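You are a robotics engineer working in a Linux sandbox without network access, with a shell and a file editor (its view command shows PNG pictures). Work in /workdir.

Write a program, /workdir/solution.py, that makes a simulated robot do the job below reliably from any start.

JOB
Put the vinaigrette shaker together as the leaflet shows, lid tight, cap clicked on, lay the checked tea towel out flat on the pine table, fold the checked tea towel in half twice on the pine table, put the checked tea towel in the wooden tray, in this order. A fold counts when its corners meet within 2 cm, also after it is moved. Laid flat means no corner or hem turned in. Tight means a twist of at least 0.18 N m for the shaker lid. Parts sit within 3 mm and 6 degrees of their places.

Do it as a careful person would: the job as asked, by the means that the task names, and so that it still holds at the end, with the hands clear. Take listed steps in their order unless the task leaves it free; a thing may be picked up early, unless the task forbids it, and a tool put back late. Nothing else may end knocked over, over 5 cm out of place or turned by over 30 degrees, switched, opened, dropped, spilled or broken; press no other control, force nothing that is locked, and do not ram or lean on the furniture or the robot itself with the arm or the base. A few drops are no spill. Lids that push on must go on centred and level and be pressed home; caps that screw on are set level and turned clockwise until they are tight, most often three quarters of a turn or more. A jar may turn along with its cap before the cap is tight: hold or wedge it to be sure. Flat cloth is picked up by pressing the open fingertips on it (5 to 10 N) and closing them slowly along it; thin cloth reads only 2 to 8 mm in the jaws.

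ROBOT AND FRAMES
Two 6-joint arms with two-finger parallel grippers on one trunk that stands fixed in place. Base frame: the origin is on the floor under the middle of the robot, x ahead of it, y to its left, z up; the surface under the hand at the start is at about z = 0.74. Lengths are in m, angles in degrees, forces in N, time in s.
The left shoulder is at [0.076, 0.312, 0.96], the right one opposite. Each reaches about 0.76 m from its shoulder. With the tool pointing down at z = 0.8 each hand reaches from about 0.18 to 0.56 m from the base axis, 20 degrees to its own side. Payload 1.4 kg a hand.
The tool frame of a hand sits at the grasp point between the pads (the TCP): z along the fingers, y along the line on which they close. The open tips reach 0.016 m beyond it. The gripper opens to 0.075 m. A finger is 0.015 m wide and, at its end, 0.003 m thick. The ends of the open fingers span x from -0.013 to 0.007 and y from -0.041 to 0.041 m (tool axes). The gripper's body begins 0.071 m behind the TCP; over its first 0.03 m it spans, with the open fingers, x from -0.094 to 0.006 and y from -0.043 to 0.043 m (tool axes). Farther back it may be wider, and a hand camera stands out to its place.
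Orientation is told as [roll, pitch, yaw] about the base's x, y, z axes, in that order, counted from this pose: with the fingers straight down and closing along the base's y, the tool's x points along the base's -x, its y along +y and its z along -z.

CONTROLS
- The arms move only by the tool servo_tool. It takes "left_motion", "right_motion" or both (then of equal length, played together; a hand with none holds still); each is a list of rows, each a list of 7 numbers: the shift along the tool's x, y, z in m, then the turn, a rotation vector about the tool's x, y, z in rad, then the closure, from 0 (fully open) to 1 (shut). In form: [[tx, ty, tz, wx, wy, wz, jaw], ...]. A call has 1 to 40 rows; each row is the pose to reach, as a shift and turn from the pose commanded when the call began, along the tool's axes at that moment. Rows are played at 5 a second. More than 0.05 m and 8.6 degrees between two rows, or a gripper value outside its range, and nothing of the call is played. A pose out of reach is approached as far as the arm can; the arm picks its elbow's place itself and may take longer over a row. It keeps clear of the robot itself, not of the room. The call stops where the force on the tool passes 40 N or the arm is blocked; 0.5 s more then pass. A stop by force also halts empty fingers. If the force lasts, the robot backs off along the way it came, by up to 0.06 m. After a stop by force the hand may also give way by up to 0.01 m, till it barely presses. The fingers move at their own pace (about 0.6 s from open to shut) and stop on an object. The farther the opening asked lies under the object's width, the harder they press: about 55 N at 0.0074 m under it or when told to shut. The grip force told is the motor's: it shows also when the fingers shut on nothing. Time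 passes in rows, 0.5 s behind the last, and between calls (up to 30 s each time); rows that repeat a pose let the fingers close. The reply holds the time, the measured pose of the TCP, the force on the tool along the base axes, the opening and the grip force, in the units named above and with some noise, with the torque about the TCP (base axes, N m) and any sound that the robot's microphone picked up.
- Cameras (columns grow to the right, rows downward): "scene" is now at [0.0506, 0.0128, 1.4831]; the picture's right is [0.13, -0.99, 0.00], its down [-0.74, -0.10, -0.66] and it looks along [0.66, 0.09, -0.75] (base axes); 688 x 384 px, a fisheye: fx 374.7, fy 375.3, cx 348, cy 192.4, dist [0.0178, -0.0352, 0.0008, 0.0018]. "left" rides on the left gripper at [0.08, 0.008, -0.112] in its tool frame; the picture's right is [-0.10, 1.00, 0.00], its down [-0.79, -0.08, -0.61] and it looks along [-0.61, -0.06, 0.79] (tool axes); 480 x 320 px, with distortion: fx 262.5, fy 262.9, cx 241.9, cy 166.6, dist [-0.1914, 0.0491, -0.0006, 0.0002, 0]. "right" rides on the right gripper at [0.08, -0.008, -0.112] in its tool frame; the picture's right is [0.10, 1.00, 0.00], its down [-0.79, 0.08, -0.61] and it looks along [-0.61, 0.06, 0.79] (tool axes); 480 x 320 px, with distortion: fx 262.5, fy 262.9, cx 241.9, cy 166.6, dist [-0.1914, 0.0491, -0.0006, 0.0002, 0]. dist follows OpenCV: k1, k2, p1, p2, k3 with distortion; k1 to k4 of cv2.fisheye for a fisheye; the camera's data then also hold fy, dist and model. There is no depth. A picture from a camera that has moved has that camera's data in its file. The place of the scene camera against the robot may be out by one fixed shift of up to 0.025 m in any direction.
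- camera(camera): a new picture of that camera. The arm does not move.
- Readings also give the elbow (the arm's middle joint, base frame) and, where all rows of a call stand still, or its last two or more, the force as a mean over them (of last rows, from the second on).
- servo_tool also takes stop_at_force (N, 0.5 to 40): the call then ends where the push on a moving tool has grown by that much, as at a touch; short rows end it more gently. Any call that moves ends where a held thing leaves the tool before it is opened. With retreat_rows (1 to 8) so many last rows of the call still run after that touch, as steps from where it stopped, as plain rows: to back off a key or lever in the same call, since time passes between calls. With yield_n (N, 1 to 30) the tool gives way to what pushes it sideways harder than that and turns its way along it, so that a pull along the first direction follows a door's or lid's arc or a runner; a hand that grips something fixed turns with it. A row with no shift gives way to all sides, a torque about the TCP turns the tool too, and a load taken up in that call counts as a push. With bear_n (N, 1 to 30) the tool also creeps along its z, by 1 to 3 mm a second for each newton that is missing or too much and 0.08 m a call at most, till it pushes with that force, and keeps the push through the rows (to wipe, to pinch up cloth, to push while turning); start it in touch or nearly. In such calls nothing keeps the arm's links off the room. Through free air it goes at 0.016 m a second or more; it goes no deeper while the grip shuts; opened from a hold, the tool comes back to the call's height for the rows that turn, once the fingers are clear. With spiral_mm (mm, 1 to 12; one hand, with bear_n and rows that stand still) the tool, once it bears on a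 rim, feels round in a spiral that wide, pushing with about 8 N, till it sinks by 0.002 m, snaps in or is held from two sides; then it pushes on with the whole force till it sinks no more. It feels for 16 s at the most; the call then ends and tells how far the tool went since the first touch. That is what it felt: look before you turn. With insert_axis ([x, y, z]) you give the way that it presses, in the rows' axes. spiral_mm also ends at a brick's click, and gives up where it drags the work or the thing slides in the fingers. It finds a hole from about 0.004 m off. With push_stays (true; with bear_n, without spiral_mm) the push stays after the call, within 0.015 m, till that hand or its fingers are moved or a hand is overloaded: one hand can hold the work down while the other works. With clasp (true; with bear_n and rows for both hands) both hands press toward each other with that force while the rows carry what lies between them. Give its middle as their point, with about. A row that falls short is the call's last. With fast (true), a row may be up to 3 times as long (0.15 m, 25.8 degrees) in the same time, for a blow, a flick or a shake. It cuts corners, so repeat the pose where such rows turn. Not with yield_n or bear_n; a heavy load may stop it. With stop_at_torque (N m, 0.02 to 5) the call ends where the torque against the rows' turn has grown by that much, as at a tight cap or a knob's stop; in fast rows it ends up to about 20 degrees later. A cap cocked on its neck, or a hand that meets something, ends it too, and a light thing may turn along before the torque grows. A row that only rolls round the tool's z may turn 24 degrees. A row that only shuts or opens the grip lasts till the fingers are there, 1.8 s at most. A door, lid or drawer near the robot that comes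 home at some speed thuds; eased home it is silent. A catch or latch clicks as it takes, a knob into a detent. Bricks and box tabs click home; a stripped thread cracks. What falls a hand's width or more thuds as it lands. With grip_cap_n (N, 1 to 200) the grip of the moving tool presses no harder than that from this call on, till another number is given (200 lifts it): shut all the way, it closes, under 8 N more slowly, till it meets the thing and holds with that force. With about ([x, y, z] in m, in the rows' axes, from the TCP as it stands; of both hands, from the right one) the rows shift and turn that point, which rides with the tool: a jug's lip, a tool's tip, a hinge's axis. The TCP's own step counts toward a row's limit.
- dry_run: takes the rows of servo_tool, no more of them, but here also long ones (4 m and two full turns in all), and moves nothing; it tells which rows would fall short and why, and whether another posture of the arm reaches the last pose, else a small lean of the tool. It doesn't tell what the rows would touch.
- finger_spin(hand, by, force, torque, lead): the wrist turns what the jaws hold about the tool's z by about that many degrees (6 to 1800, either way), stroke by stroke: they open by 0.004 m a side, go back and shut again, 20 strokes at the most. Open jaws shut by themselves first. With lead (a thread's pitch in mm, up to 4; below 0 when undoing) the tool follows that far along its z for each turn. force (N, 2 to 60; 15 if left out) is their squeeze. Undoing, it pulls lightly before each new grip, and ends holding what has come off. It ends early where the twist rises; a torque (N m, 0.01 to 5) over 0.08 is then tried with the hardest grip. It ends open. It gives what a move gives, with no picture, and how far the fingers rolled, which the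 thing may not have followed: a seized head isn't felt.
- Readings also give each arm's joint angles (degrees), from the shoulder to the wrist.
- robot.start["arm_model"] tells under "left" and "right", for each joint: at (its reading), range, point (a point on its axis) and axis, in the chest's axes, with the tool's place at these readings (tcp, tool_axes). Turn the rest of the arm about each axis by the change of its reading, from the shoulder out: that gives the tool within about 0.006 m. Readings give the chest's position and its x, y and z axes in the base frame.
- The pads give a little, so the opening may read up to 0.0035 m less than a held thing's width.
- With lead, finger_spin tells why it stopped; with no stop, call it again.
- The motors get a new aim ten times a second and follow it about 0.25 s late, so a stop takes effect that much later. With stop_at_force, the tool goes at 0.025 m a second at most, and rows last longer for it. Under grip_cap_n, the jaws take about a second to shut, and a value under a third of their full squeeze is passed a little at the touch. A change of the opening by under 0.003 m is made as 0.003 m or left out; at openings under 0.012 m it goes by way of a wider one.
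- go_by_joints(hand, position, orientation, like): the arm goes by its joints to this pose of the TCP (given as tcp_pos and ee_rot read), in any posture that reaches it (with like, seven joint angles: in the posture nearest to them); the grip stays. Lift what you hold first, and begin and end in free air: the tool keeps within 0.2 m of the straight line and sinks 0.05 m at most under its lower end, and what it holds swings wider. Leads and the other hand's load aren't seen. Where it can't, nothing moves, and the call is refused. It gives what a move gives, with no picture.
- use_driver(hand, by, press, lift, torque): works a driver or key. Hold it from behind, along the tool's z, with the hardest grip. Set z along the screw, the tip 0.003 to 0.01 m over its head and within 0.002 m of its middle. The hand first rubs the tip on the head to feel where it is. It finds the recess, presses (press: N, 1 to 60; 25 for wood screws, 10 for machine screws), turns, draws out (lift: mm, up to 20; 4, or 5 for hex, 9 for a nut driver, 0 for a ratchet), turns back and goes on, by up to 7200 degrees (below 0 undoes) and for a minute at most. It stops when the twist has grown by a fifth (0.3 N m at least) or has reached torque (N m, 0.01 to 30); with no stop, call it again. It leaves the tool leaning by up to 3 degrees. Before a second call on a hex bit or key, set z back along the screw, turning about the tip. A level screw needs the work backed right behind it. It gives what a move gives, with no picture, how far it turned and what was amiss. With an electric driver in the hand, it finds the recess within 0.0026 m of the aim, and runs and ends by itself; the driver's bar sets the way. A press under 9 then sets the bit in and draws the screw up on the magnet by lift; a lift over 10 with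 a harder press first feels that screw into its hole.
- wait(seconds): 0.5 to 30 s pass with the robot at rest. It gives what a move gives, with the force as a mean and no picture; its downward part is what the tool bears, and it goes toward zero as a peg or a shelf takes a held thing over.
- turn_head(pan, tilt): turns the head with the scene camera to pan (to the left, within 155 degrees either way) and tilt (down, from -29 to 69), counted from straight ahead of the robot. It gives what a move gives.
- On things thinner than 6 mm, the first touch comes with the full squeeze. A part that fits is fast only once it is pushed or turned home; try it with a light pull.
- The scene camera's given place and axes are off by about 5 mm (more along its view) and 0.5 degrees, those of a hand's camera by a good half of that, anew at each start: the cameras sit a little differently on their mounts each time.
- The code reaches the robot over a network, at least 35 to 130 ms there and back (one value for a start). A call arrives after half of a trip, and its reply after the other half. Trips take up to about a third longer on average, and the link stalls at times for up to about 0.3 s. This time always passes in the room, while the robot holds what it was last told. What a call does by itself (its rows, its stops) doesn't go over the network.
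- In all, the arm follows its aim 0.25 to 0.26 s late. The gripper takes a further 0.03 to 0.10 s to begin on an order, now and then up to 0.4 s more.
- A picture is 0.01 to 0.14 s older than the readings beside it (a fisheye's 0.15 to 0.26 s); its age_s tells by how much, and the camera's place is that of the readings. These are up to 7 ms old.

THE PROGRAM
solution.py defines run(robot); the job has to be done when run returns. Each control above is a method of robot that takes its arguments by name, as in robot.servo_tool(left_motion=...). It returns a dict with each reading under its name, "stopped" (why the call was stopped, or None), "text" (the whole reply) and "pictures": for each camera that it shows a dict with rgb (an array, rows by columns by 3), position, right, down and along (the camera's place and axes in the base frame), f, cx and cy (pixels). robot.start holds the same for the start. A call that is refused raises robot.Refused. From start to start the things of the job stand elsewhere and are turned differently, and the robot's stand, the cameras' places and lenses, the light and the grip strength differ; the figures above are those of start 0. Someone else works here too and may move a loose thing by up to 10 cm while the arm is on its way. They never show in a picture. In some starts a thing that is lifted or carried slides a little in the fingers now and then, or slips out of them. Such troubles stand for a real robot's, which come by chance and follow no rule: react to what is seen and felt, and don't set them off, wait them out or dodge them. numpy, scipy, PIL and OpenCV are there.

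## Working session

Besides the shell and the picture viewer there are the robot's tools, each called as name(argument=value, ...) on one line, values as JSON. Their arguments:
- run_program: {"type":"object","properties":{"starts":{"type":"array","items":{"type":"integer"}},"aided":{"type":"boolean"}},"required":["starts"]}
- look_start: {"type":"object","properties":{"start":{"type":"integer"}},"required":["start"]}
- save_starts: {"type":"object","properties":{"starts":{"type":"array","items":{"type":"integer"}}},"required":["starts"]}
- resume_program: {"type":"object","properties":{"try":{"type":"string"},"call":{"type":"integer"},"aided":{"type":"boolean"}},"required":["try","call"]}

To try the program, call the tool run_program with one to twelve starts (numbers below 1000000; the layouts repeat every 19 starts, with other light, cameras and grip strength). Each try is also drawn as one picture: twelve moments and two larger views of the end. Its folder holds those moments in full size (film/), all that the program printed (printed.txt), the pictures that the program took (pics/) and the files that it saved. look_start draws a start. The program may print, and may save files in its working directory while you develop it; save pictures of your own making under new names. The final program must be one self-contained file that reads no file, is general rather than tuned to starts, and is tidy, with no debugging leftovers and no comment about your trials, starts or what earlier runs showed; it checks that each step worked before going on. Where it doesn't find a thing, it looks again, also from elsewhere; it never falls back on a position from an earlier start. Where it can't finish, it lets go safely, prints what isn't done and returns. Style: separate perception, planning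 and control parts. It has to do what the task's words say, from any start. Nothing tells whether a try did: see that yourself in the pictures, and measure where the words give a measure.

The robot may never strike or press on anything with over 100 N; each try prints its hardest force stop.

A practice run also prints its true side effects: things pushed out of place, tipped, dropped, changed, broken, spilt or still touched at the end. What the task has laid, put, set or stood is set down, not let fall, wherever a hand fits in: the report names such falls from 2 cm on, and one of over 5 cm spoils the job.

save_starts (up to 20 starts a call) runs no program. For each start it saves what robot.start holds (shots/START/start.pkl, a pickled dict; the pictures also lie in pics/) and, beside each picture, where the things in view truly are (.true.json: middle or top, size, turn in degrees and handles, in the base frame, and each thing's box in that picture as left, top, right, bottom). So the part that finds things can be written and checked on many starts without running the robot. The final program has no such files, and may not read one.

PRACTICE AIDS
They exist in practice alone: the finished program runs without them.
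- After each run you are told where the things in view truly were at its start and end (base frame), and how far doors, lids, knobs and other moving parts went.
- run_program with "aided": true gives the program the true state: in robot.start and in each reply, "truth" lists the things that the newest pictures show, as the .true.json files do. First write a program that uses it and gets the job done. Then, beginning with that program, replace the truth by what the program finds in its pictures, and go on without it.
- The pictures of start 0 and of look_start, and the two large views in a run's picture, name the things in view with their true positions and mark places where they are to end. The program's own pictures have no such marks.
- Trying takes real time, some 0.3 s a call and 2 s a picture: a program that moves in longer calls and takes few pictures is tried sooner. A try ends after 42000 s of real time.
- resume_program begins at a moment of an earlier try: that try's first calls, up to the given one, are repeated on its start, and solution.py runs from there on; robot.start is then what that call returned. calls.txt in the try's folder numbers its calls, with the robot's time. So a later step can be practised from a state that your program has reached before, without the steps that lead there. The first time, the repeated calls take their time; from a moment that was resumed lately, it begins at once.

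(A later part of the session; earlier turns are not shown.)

View /workdir/view/a.png

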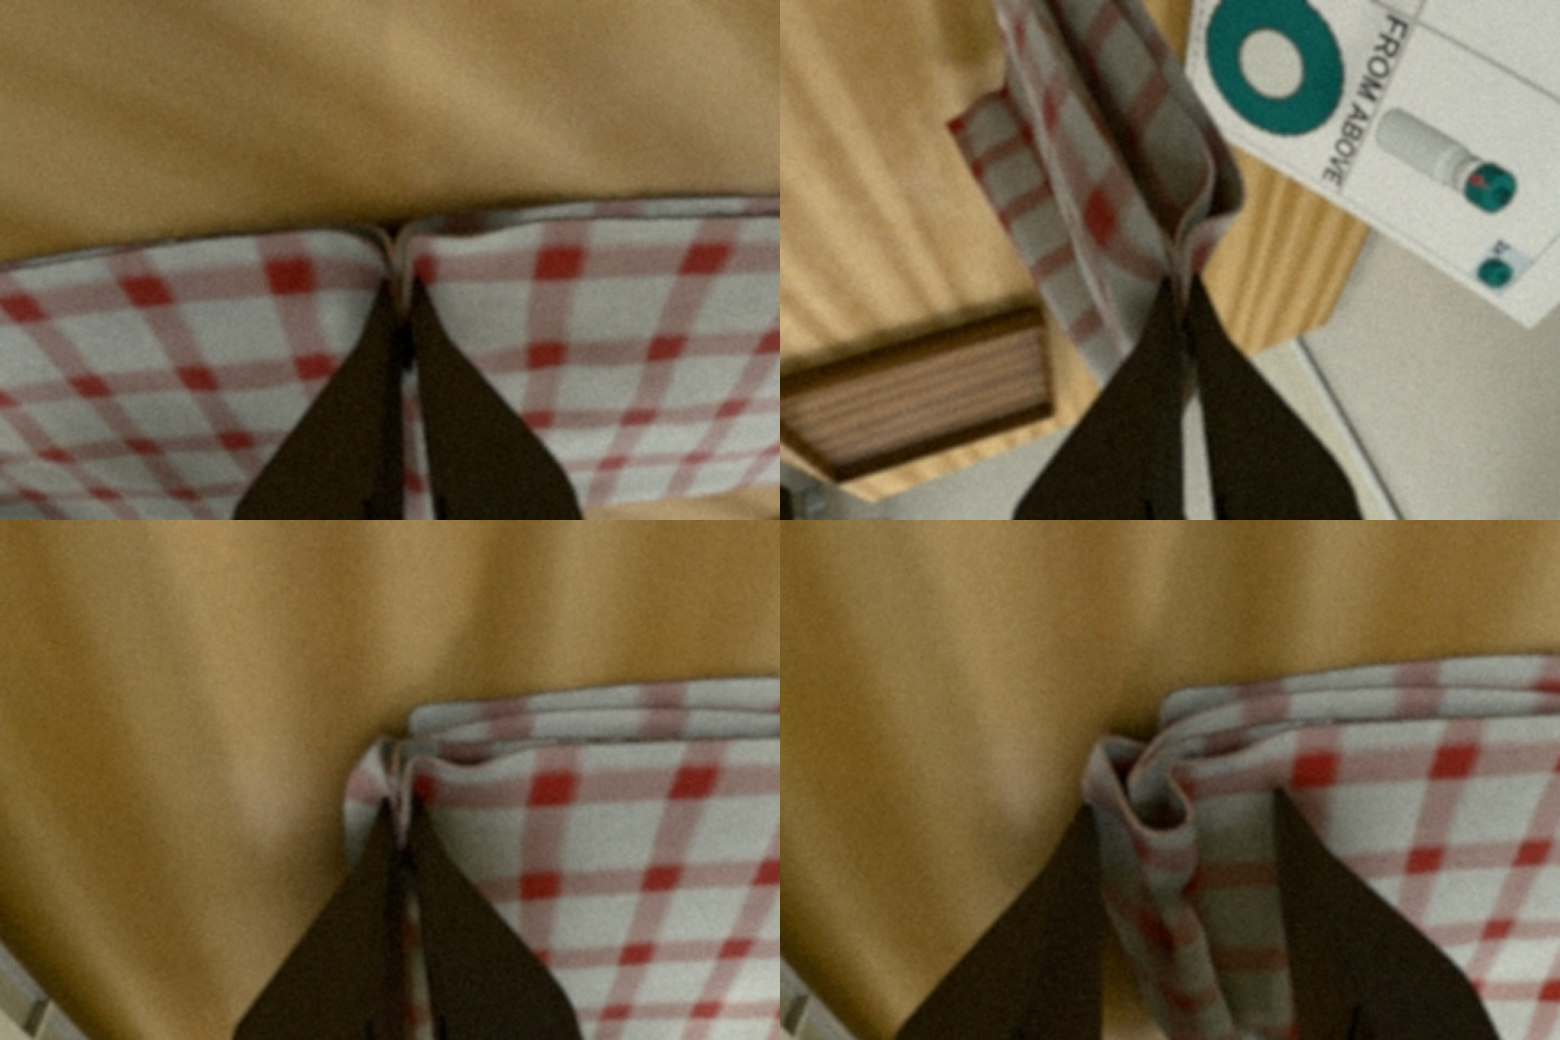

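```bash
cd /workdir/dev; wc -l src/*.py xp.py dbg.py; cat src/10_geometry.py src/40_control.py
```

```text
   215 src/10_geometry.py
   256 src/20_view.py
   104 src/22_calibration.py
    69 src/23_layout.py
   364 src/24_parts.py
   201 src/26_cloth.py
   313 src/30_planning.py
   157 src/32_cloth_planning.py
   265 src/40_control.py
    37 src/50_job.py
   343 src/52_shaker.py
   214 src/60_towel.py
   221 xp.py
    89 dbg.py
  2848 total
"""Assembles the vinaigrette shaker, then lays out, folds and puts away the tea towel.

The file has five parts: geometry, perception (pictures to things), planning (things to
poses), control (poses to calls on the robot) and the job itself. Lengths are in metres,
angles in degrees, and poses are true ones: the readings are corrected by a calibration
that the robot makes at the start.
"""
import contextlib
import functools
import itertools
import math
import re
from dataclasses import dataclass, replace

import cv2
import numpy as np
from scipy import ndimage
from scipy.optimize import least_squares
from scipy.spatial import cKDTree
from scipy.spatial.transform import Rotation

TABLE = 0.74
UP = np.array([0.0, 0.0, 1.0])


class Trouble(Exception):
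    """A step of the job did not work out."""


class Dropped(Trouble):
    """What a hand held has left it."""


# ======================================================================================
# Geometry
# ======================================================================================

def vec(*parts):
    return np.hstack(parts).astype(float)


def norm(v):
    return np.linalg.norm(v, axis=-1)


def unit(v):
    return v / np.maximum(norm(v), 1e-12)[..., None]


def heading(angle):
    """The level unit vector at this angle from the base's x."""
    return vec(math.cos(math.radians(angle)), math.sin(math.radians(angle)), 0)


def bearing(v):
    return math.degrees(math.atan2(v[1], v[0]))


def wrap(angle, period=360):
    return (angle + period / 2) % period - period / 2


def angle_between(a, b):
    return math.degrees(math.acos(np.clip(unit(a) @ unit(b), -1, 1)))


def at_height(point, z):
    return vec(point[0], point[1], z)


def rotation(rotvec):
    """The matrix of a rotation vector given in degrees."""
    return cv2.Rodrigues(np.radians(np.asarray(rotvec, float)))[0]


def rotvec_of(matrix):
    return Rotation.from_matrix(matrix).as_rotvec(degrees=True)


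def rotation_between(a, b):
    return rotation(unit(np.cross(a, b)) * angle_between(a, b))


def cross2(a, b):
    return a[..., 0] * b[..., 1] - a[..., 1] * b[..., 0]


FINGERS_DOWN = np.diag([-1.0, 1.0, -1.0])


def tool_axes(yaw, lean=0.0, toward=None):
    """Fingers down, turned by yaw, then their tips leant toward a bearing (yaw if none)."""
    side = np.cross(heading(yaw if toward is None else toward), UP)
    return rotation(side * lean) @ rotation(UP * yaw) @ FINGERS_DOWN


@dataclass
class Pose:
    p: np.ndarray
    R: np.ndarray

    def shifted(self, shift):
        return Pose(self.p + shift, self.R)

    def raised(self, height):
        return self.shifted(UP * height)

    def backed(self, distance):
        return self.shifted(-self.R[:, 2] * distance)

    def turned(self, turn, about):
        return Pose(about + turn @ (self.p - about), turn @ self.R)

    def toward(self, other, share):
        return Pose(self.p + (other.p - self.p) * share,
                    self.R @ rotation(rotvec_of(self.R.T @ other.R) * share))

    def to_base(self, points):
        return self.p + points @ self.R.T

    def to_local(self, points):
        return (points - self.p) @ self.R

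    def then(self, local):
        return Pose(self.to_base(local.p), self.R @ local.R)

    def inverse(self):
        return Pose(-self.p @ self.R, self.R.T)


class Chain:
    """The kinematics of one arm, with its joints' stiffness and friction."""

    LOW = np.array([-148.0, -88, 35, -88, -88, -118])
    HIGH = np.array([148.0, 118, 175, 88, 88, 118])
    AXES = np.array([[0.0, 0, 1], [0, 1, 0], [0, 1, 0], [0, 1, 0], [0, 0, 1], [1, 0, 0]])
    LINKS = np.array([[0.02, 0, 0], [0, 0, 0.264], [0.245, 0, 0.06], [0.074, 0, 0], [0, 0, 0],
                      [0.1663, 0, -0.044]])
    ZERO = np.array([0.0, 0, 90, 0, 0, 0])
    FLANGE = np.array([[0.0, 0, 1], [0, 1, 0], [-1, 0, 0]])
    STIFFNESS = np.radians([80.0, 75, 80, 14, 10, 10])
    HAND_BALLS = np.array([[-0.044, 0, -0.125], [-0.044, 0, -0.085], [-0.035, 0, -0.045], [-0.015, 0, -0.005],
                           [0.08, 0, -0.112]])
    RADII = vec([0.06] * 2, [0.046] * 5, [0.065] * 3, 0.035, 0.055, 0.048, 0.04, 0.025, 0.025)

    def __init__(self, side):
        self.base = vec(0.06, 0.3 * side, 0.96)

    def frames(self, q):
        """The tool's pose, and a point on each joint's axis with that axis."""
        p, R, points, axes = self.base, np.eye(3), [], []
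        for axis, angle, link in zip(self.AXES, q - self.ZERO, self.LINKS):
            points.append(p)
            axes.append(R @ axis)
            R = R @ rotation(axis * angle)
            p = p + R @ link
        return Pose(p, R @ self.FLANGE), np.array(points), np.array(axes)

    def forward(self, q):
        return self.frames(q)[0]

    def balls(self, q):
        """The centres of the balls, of RADII, that enclose forearm, wrist and hand."""
        pose, points, axes = self.frames(q)
        return np.vstack([np.linspace(points[2], points[3], 8)[:7], np.linspace(points[3], points[4], 3),
                          points[4] + 0.07 * axes[4], pose.to_base(self.HAND_BALLS)])

    def inverse(self, pose):
        """The joint angles for a pose, or None where it is too far away."""
        wrist = pose.p - pose.R @ vec(0.044, 0, 0.1663) - self.base
        pan = bearing(wrist)
        local = rotation(-UP * pan) @ pose.R
        yaw = math.asin(min(max(local[1, 2], -1), 1))
        pitch = math.atan2(-local[2, 2], local[0, 2])
        hand = rotation((0, math.degrees(pitch), 0)) @ rotation(UP * math.degrees(yaw))
        rest = hand.T @ local @ self.FLANGE.T
        out = math.hypot(wrist[0], wrist[1]) - 0.02 - 0.074 * math.cos(pitch)
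        up = wrist[2] + 0.074 * math.sin(pitch)
        upper, fore = 0.264, math.hypot(0.245, 0.06)
        cosine = (out * out + up * up - upper * upper - fore * fore) / (2 * upper * fore)
        if abs(cosine) > 1:
            return None
        bend = math.acos(cosine)
        shoulder = math.atan2(out, up) - math.atan2(fore * math.sin(bend), upper + fore * cosine)
        elbow = bend + math.atan2(0.06, 0.245)
        return np.degrees([math.radians(pan), shoulder, elbow, pitch - shoulder - elbow + math.pi / 2,
                           yaw, math.atan2(rest[2, 1], rest[1, 1])])

    def true_pose(self, q, errors):
        """Where the tool is at a reading, given six joint offsets and the base's shift (mm)."""
        return self.forward(q + errors[:6] + self._sag(q)).shifted(errors[6:9] / 1000)

    def reading_for(self, pose, errors):
        q = self.inverse(pose.shifted(-errors[6:9] / 1000))
        return None if q is None else q - errors[:6] - self._sag(q - errors[:6])

    @staticmethod
    def _sag(q):
        """The wrist droops as the hand is held out."""
        return vec(0, 0, 0, 0.65 * math.sin(math.radians(q[1] + q[2] + q[3])), 0, 0)

    def margin(self, q):
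        return -99.0 if q is None else min((q - self.LOW).min(), (self.HIGH - q).min())

    def deflection(self, q, force):
        """How far the joints' aims have to lead for the tool to push with this force."""
        pose, points, axes = self.frames(q)
        return np.cross(axes, pose.p - points) @ force / self.STIFFNESS

    def play(self, q):
        """How far each joint trails its aim by friction. The shoulder's grows with its load."""
        pose, points, axes = self.frames(q)
        lever = np.cross(points[[2, 3, 5]] - points[1], -UP) @ axes[1]
        load = abs(lever @ (10.8, 7.1, 13.0))
        return vec(0.42, 0.33 + 0.11 * load, 0.88, 0.85, 0.7, 0.8)


# ======================================================================================
# Control
# ======================================================================================

class Arm:
    """One arm: its calibration, its last reading, and the aim that its servo holds."""

    def __init__(self, name, start):
        self.name = name
        self.side = 1 if name == "left" else -1
        self.chain = Chain(self.side)
        self.errors = np.zeros(9)
        self.read(start)
        self.rated_mount = self.chain.forward(self.q).inverse().then(camera_pose(start["pictures"][name]))
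        self.mount = self.rated_mount
        self.aim, self.goal = self.q.copy(), self.q.copy()
        self.course = np.zeros(6)
        self.trim = np.zeros((2, 6))
        self.unsure = np.ones(6, bool)
        self.gap = self.opening
        self.load = np.zeros(3)

    def read(self, reply):
        axes = Rotation.from_euler("xyz", reply[self.name + "_ee_rot"], degrees=True).as_matrix()
        self.q = self.chain.inverse(Pose(vec(reply[self.name + "_tcp_pos"]), axes @ FINGERS_DOWN))
        self.force = vec(reply.get(self.name + "_mean force", reply[self.name + "_force"]))
        self.torque = vec(reply[self.name + "_torque"])
        self.opening = reply[self.name + "_opening"]

    @property
    def pose(self):
        return self.chain.true_pose(self.q, self.errors)

    @property
    def target(self):
        """The pose that the arm was last sent to."""
        return self.chain.true_pose(self.goal, self.errors)

    def joints_for(self, pose):
        return self.chain.reading_for(pose, self.errors)

    def margin(self, pose):
        return self.chain.margin(self.joints_for(pose))

    def outward(self, point):
        """The bearing of a point from this arm's base."""
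        return bearing(point - self.chain.base)

    def lead(self, q, course):
        """What the aim has to be ahead by for joints that move the way of `course`."""
        trim = np.where(course > 0, self.trim[0], self.trim[1])
        return course * self.chain.play(q) + abs(course) * trim

    def learn(self, run_in):
        """After a move through free air, takes in how far the joints really trailed."""
        moved = (run_in * self.course > 0.5) & (abs(self.course) > 0.99)
        miss = np.where(moved, self.aim - self.q - self.lead(self.q, self.course), 0)
        astray = self.unsure | (abs(miss) > 1)
        self.aim = self.aim - np.where(astray, miss, 0)
        for row, way in enumerate((self.course > 0, self.course < 0)):
            self.trim[row] = np.clip(self.trim[row] + np.where(way & ~astray, 0.7 * miss, 0), -1, 1)
        self.unsure &= ~moved

    def lose_aim(self):
        """The robot has set a new aim by itself: it is guessed from the force on the tool."""
        self.aim = self.q + self.chain.deflection(self.q, -self.force * (norm(self.force) > 4))
        self.goal = self.q.copy()
        self.course, self.load = np.zeros(6), np.zeros(3)
        self.unsure[:] = True


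@dataclass
class Step:
    """One row for one arm: joint angles, the opening, and the force that the tool pushes with."""
    q: np.ndarray
    gap: float
    push: np.ndarray


class Rig:
    """Moves the arms to true poses and takes pictures with true camera poses."""

    ROW_SHIFT, ROW_TURN = 0.048, 8.3

    def __init__(self, robot):
        self.robot = robot
        self.left, self.right = self.arms = Arm("left", robot.start), Arm("right", robot.start)
        self.scene_error = np.zeros(6)
        self.sounds = []
        RIG[0] = self  #DBG

    def other(self, arm):
        return self.left if arm is self.right else self.right

    def call(self, name, **arguments):
        reply = getattr(self.robot, name)(**arguments)
        for arm in self.arms:
            arm.read(reply)
        self.sounds += [line for line in reply["text"].splitlines() if line.startswith("heard")]
        return reply

    def look(self, arm=None):
        """A picture by this arm's camera, or by the scene camera."""
        name = arm.name if arm else "scene"
        picture = self.robot.camera(camera=name)["pictures"][name]
        if arm is None:
            return View(picture, corrected(camera_pose(picture), self.scene_error))
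        arm.q = arm.chain.inverse(camera_pose(picture).then(arm.rated_mount.inverse()))
        return View(picture, arm.pose.then(arm.mount), arm.q, arm.pose)

    def play(self, tracks, hold=2, free=True, **options):
        """Plays tracks of equal length, {arm: [Step]}. Tells whether a stop asked for in `options` came."""
        rows = {arm: self._rows(arm, steps + steps[-1:] * hold) for arm, steps in tracks.items()}
        rows = self._refined(rows)
        count = len(next(iter(rows.values()))) - 1
        for first in range(0, count, 40):
            batch = {arm: track[first:first + 41] for arm, track in rows.items()}
            motions = {arm.name + "_motion": self._relative(arm, track) for arm, track in batch.items()}
            for arm, track in batch.items():
                arm.aim, arm.course, step = track[-1]
                arm.goal, arm.gap, arm.load = step.q, step.gap, step.push
            if self._servo(list(batch), motions, options):
                return True
            for arm, track in batch.items():
                if "bear_n" in options:
                    arm.lose_aim()
                elif free and hold and first + 40 >= count and not arm.load.any() and norm(arm.force) < 4:
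                    arm.learn(arm.goal - track[max(len(track) - hold - 5, 0)][2].q)
        return False

    def _servo(self, arms, motions, options):
        reply = self.call("servo_tool", **motions, **options)
        stopped = reply["stopped"]
        if stopped or "out of reach" in reply["text"]:
            for arm in arms:
                arm.lose_aim()
        if max(map(float, re.findall(r"short by ([\d.]+) m", reply["text"])), default=0) > 0.012:
            raise Trouble("the arm fell short of its way")
        if stopped and "left the tool" in stopped:
            raise Dropped(stopped)
        if stopped and not {"stop_at_force", "stop_at_torque"} & set(options):
            raise Trouble(f"the arm was stopped: {stopped}")
        return bool(stopped)

    @staticmethod
    def _rows(arm, steps):
        """The aims that make the soft, sticky joints pass through the steps."""
        rows, course, last = [(arm.aim, arm.course, Step(arm.goal, arm.gap, arm.load))], arm.course, arm.goal
        for step in steps:
            course = np.clip(course + (step.q - last) / 0.06, -1, 1)
            last = step.q
            aim = step.q + arm.lead(step.q, course) + arm.chain.deflection(step.q, step.push)
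            rows.append((np.clip(aim, Chain.LOW + 0.5, Chain.HIGH - 0.5), course, step))
        return rows

    def _refined(self, rows):
        """Splits rows that are longer than the servo takes."""
        parts = 1
        for arm, track in rows.items():
            poses = [arm.chain.forward(row[0]) for row in track]
            sizes = [max(norm(b.p - a.p) / self.ROW_SHIFT, norm(rotvec_of(a.R.T @ b.R)) / self.ROW_TURN)
                     for a, b in zip(poses, poses[1:])]
            parts = np.maximum(parts, np.ceil(sizes)).astype(int)
        return {arm: track[:1] + [(a[0] + (b[0] - a[0]) * k / n, b[1], b[2])
                                  for a, b, n in zip(track, track[1:], parts) for k in range(1, n + 1)]
                for arm, track in rows.items()}

    def _relative(self, arm, track):
        origin = arm.chain.forward(track[0][0]).inverse()
        rows = []
        for aim, _, step in track[1:]:
            pose = origin.then(arm.chain.forward(aim))
            closure = min(max(1 - step.gap / WIDEST, 0), 1)
            rows.append(vec(pose.p, np.radians(rotvec_of(pose.R)), closure).tolist())
        return rows

    def follow(self, routes, pace=0.03, gap=None, push=None, least=1, **options):
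        """Takes the arms together along {arm: [Pose]}, by their joints from pose to pose."""
        knots = {}
        for arm, poses in routes.items():
            joints = [arm.joints_for(pose) for pose in poses]
            if min(arm.chain.margin(q) for q in joints) < 0:
                raise Trouble(f"a pose is out of the {arm.name} arm's reach")
            knots[arm] = np.array([arm.goal] + joints)
        lengths = np.max([[self._length(arm, a, b, pace) for a, b in zip(q, q[1:])]
                          for arm, q in knots.items()], axis=0)
        marks = np.r_[0, np.cumsum(lengths + 1e-6)]
        count = max(least, math.ceil(marks[-1]) + (marks[-1] > 2))
        shares = np.arange(1, count + 1) / count
        places = marks[-1] * (shares - 0.06 * np.sin(2 * np.pi * shares))
        tracks = {}
        for arm, q in knots.items():
            joints = np.array([np.interp(places, marks, column) for column in q.T]).T
            end_gap = arm.gap if gap is None else gap
            end_push = np.zeros(3) if push is None else push[arm]
            tracks[arm] = [Step(row, arm.gap + (end_gap - arm.gap) * share, arm.load + (end_push - arm.load) * share)
                           for row, share in zip(joints, shares)]
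        return self.play(tracks, **options)

    @staticmethod
    def _length(arm, a, b, pace):
        """The number of rows that the way between two postures takes."""
        poses = [arm.chain.forward(a + (b - a) * share) for share in (0, 0.5, 1)]
        return sum(max(norm(v.p - u.p) / pace, norm(rotvec_of(u.R.T @ v.R)) / 5.8) for u, v in zip(poses, poses[1:]))

    def straight(self, goals, **options):
        """Takes the tools together in straight lines to {arm: Pose}."""
        count = max(math.ceil(max(norm(pose.p - arm.target.p) / 0.02, norm(rotvec_of(arm.target.R.T @ pose.R)) / 8))
                    for arm, pose in goals.items()) or 1
        return self.follow({arm: [arm.target.toward(pose, k / count) for k in range(1, count + 1)]
                            for arm, pose in goals.items()}, **options)

    def settle(self, goals, within=0.001, tries=6, way=-UP):
        """Works off what friction has left between the tools and {arm: Pose}, across `way`.

        Tiny moves stick and slip, so the joints back off and ease in again, from the side that
        suits a further move along `way`.
        """
        for attempt in range(tries + 1):
            tracks = {}
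            for arm, pose in goals.items():
                wanted, error = arm.joints_for(pose), pose.p - arm.pose.p
                if norm(error - 0.7 * way * (error @ way)) > within * (1 + attempt / 8) or abs(wanted - arm.q).max() > 1:
                    run_in = wanted - arm.joints_for(pose.shifted(-0.008 * way))
                    run_in = np.where(run_in < -0.1, -1, 1) * np.clip(abs(run_in), 0.8, 2)
                    tracks[arm] = [Step(wanted - run_in * share, arm.gap, np.zeros(3))
                                   for share in (1.0, 1.1, 1.1, 1.1, 1.03, 0.55, 0.22, 0.07, 0)]
            trace("settle", [round(1000 * norm((pose.p - arm.pose.p)[:2]), 1) for arm, pose in goals.items()], level=2)  #DBG
            if not tracks or attempt == tries:
                break
            self.play(tracks)

    def nudge(self, goals):
        """Moves the aims of pressing tools a little, by just as much as takes their targets to {arm: Pose}."""
        motions = {}
        for arm, pose in goals.items():
            change = arm.joints_for(pose) - arm.goal
            track = [(arm.aim + change * share, arm.course, Step(arm.goal, arm.gap, arm.load)) for share in (0, 1, 1, 1, 1)]
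            arm.aim, arm.goal = arm.aim + change, arm.goal + change
            motions[arm.name + "_motion"] = self._relative(arm, track)
        self._servo(list(goals), motions, {})

    def grip(self, arms, gap, rows=1, hold=2, **options):
        """Sets the opening while the arms keep their aims."""
        motions = {}
        for arm in arms:
            gaps = np.linspace(arm.gap, gap, rows + 1)[1:].tolist() + [gap] * hold
            motions[arm.name + "_motion"] = [[0.0] * 6 + [min(max(1 - g / WIDEST, 0), 1)] for g in gaps]
            arm.gap = gap
        self._servo(arms, motions, options)

    def relax(self, *arms):
        """Stops pushing, where the tools are."""
        self.follow({arm: [arm.pose] for arm in arms}, least=3, free=False)

    def travel(self, arm, pose, height=OVERHEAD, **options):
        """Goes up, over everything at this height, and down to a pose; short ways stay as low as their ends."""
        if norm((pose.p - arm.target.p)[:2]) < 0.02:
            height = max(pose.p[2], arm.target.p[2])
        if arm.target.p[2] < height - 0.02:
            top = overhead(arm, arm.target, height)
            self.straight({arm: top}, hold=0)
        self.follow({arm: [overhead(arm, pose, height), pose]}, **options)
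```

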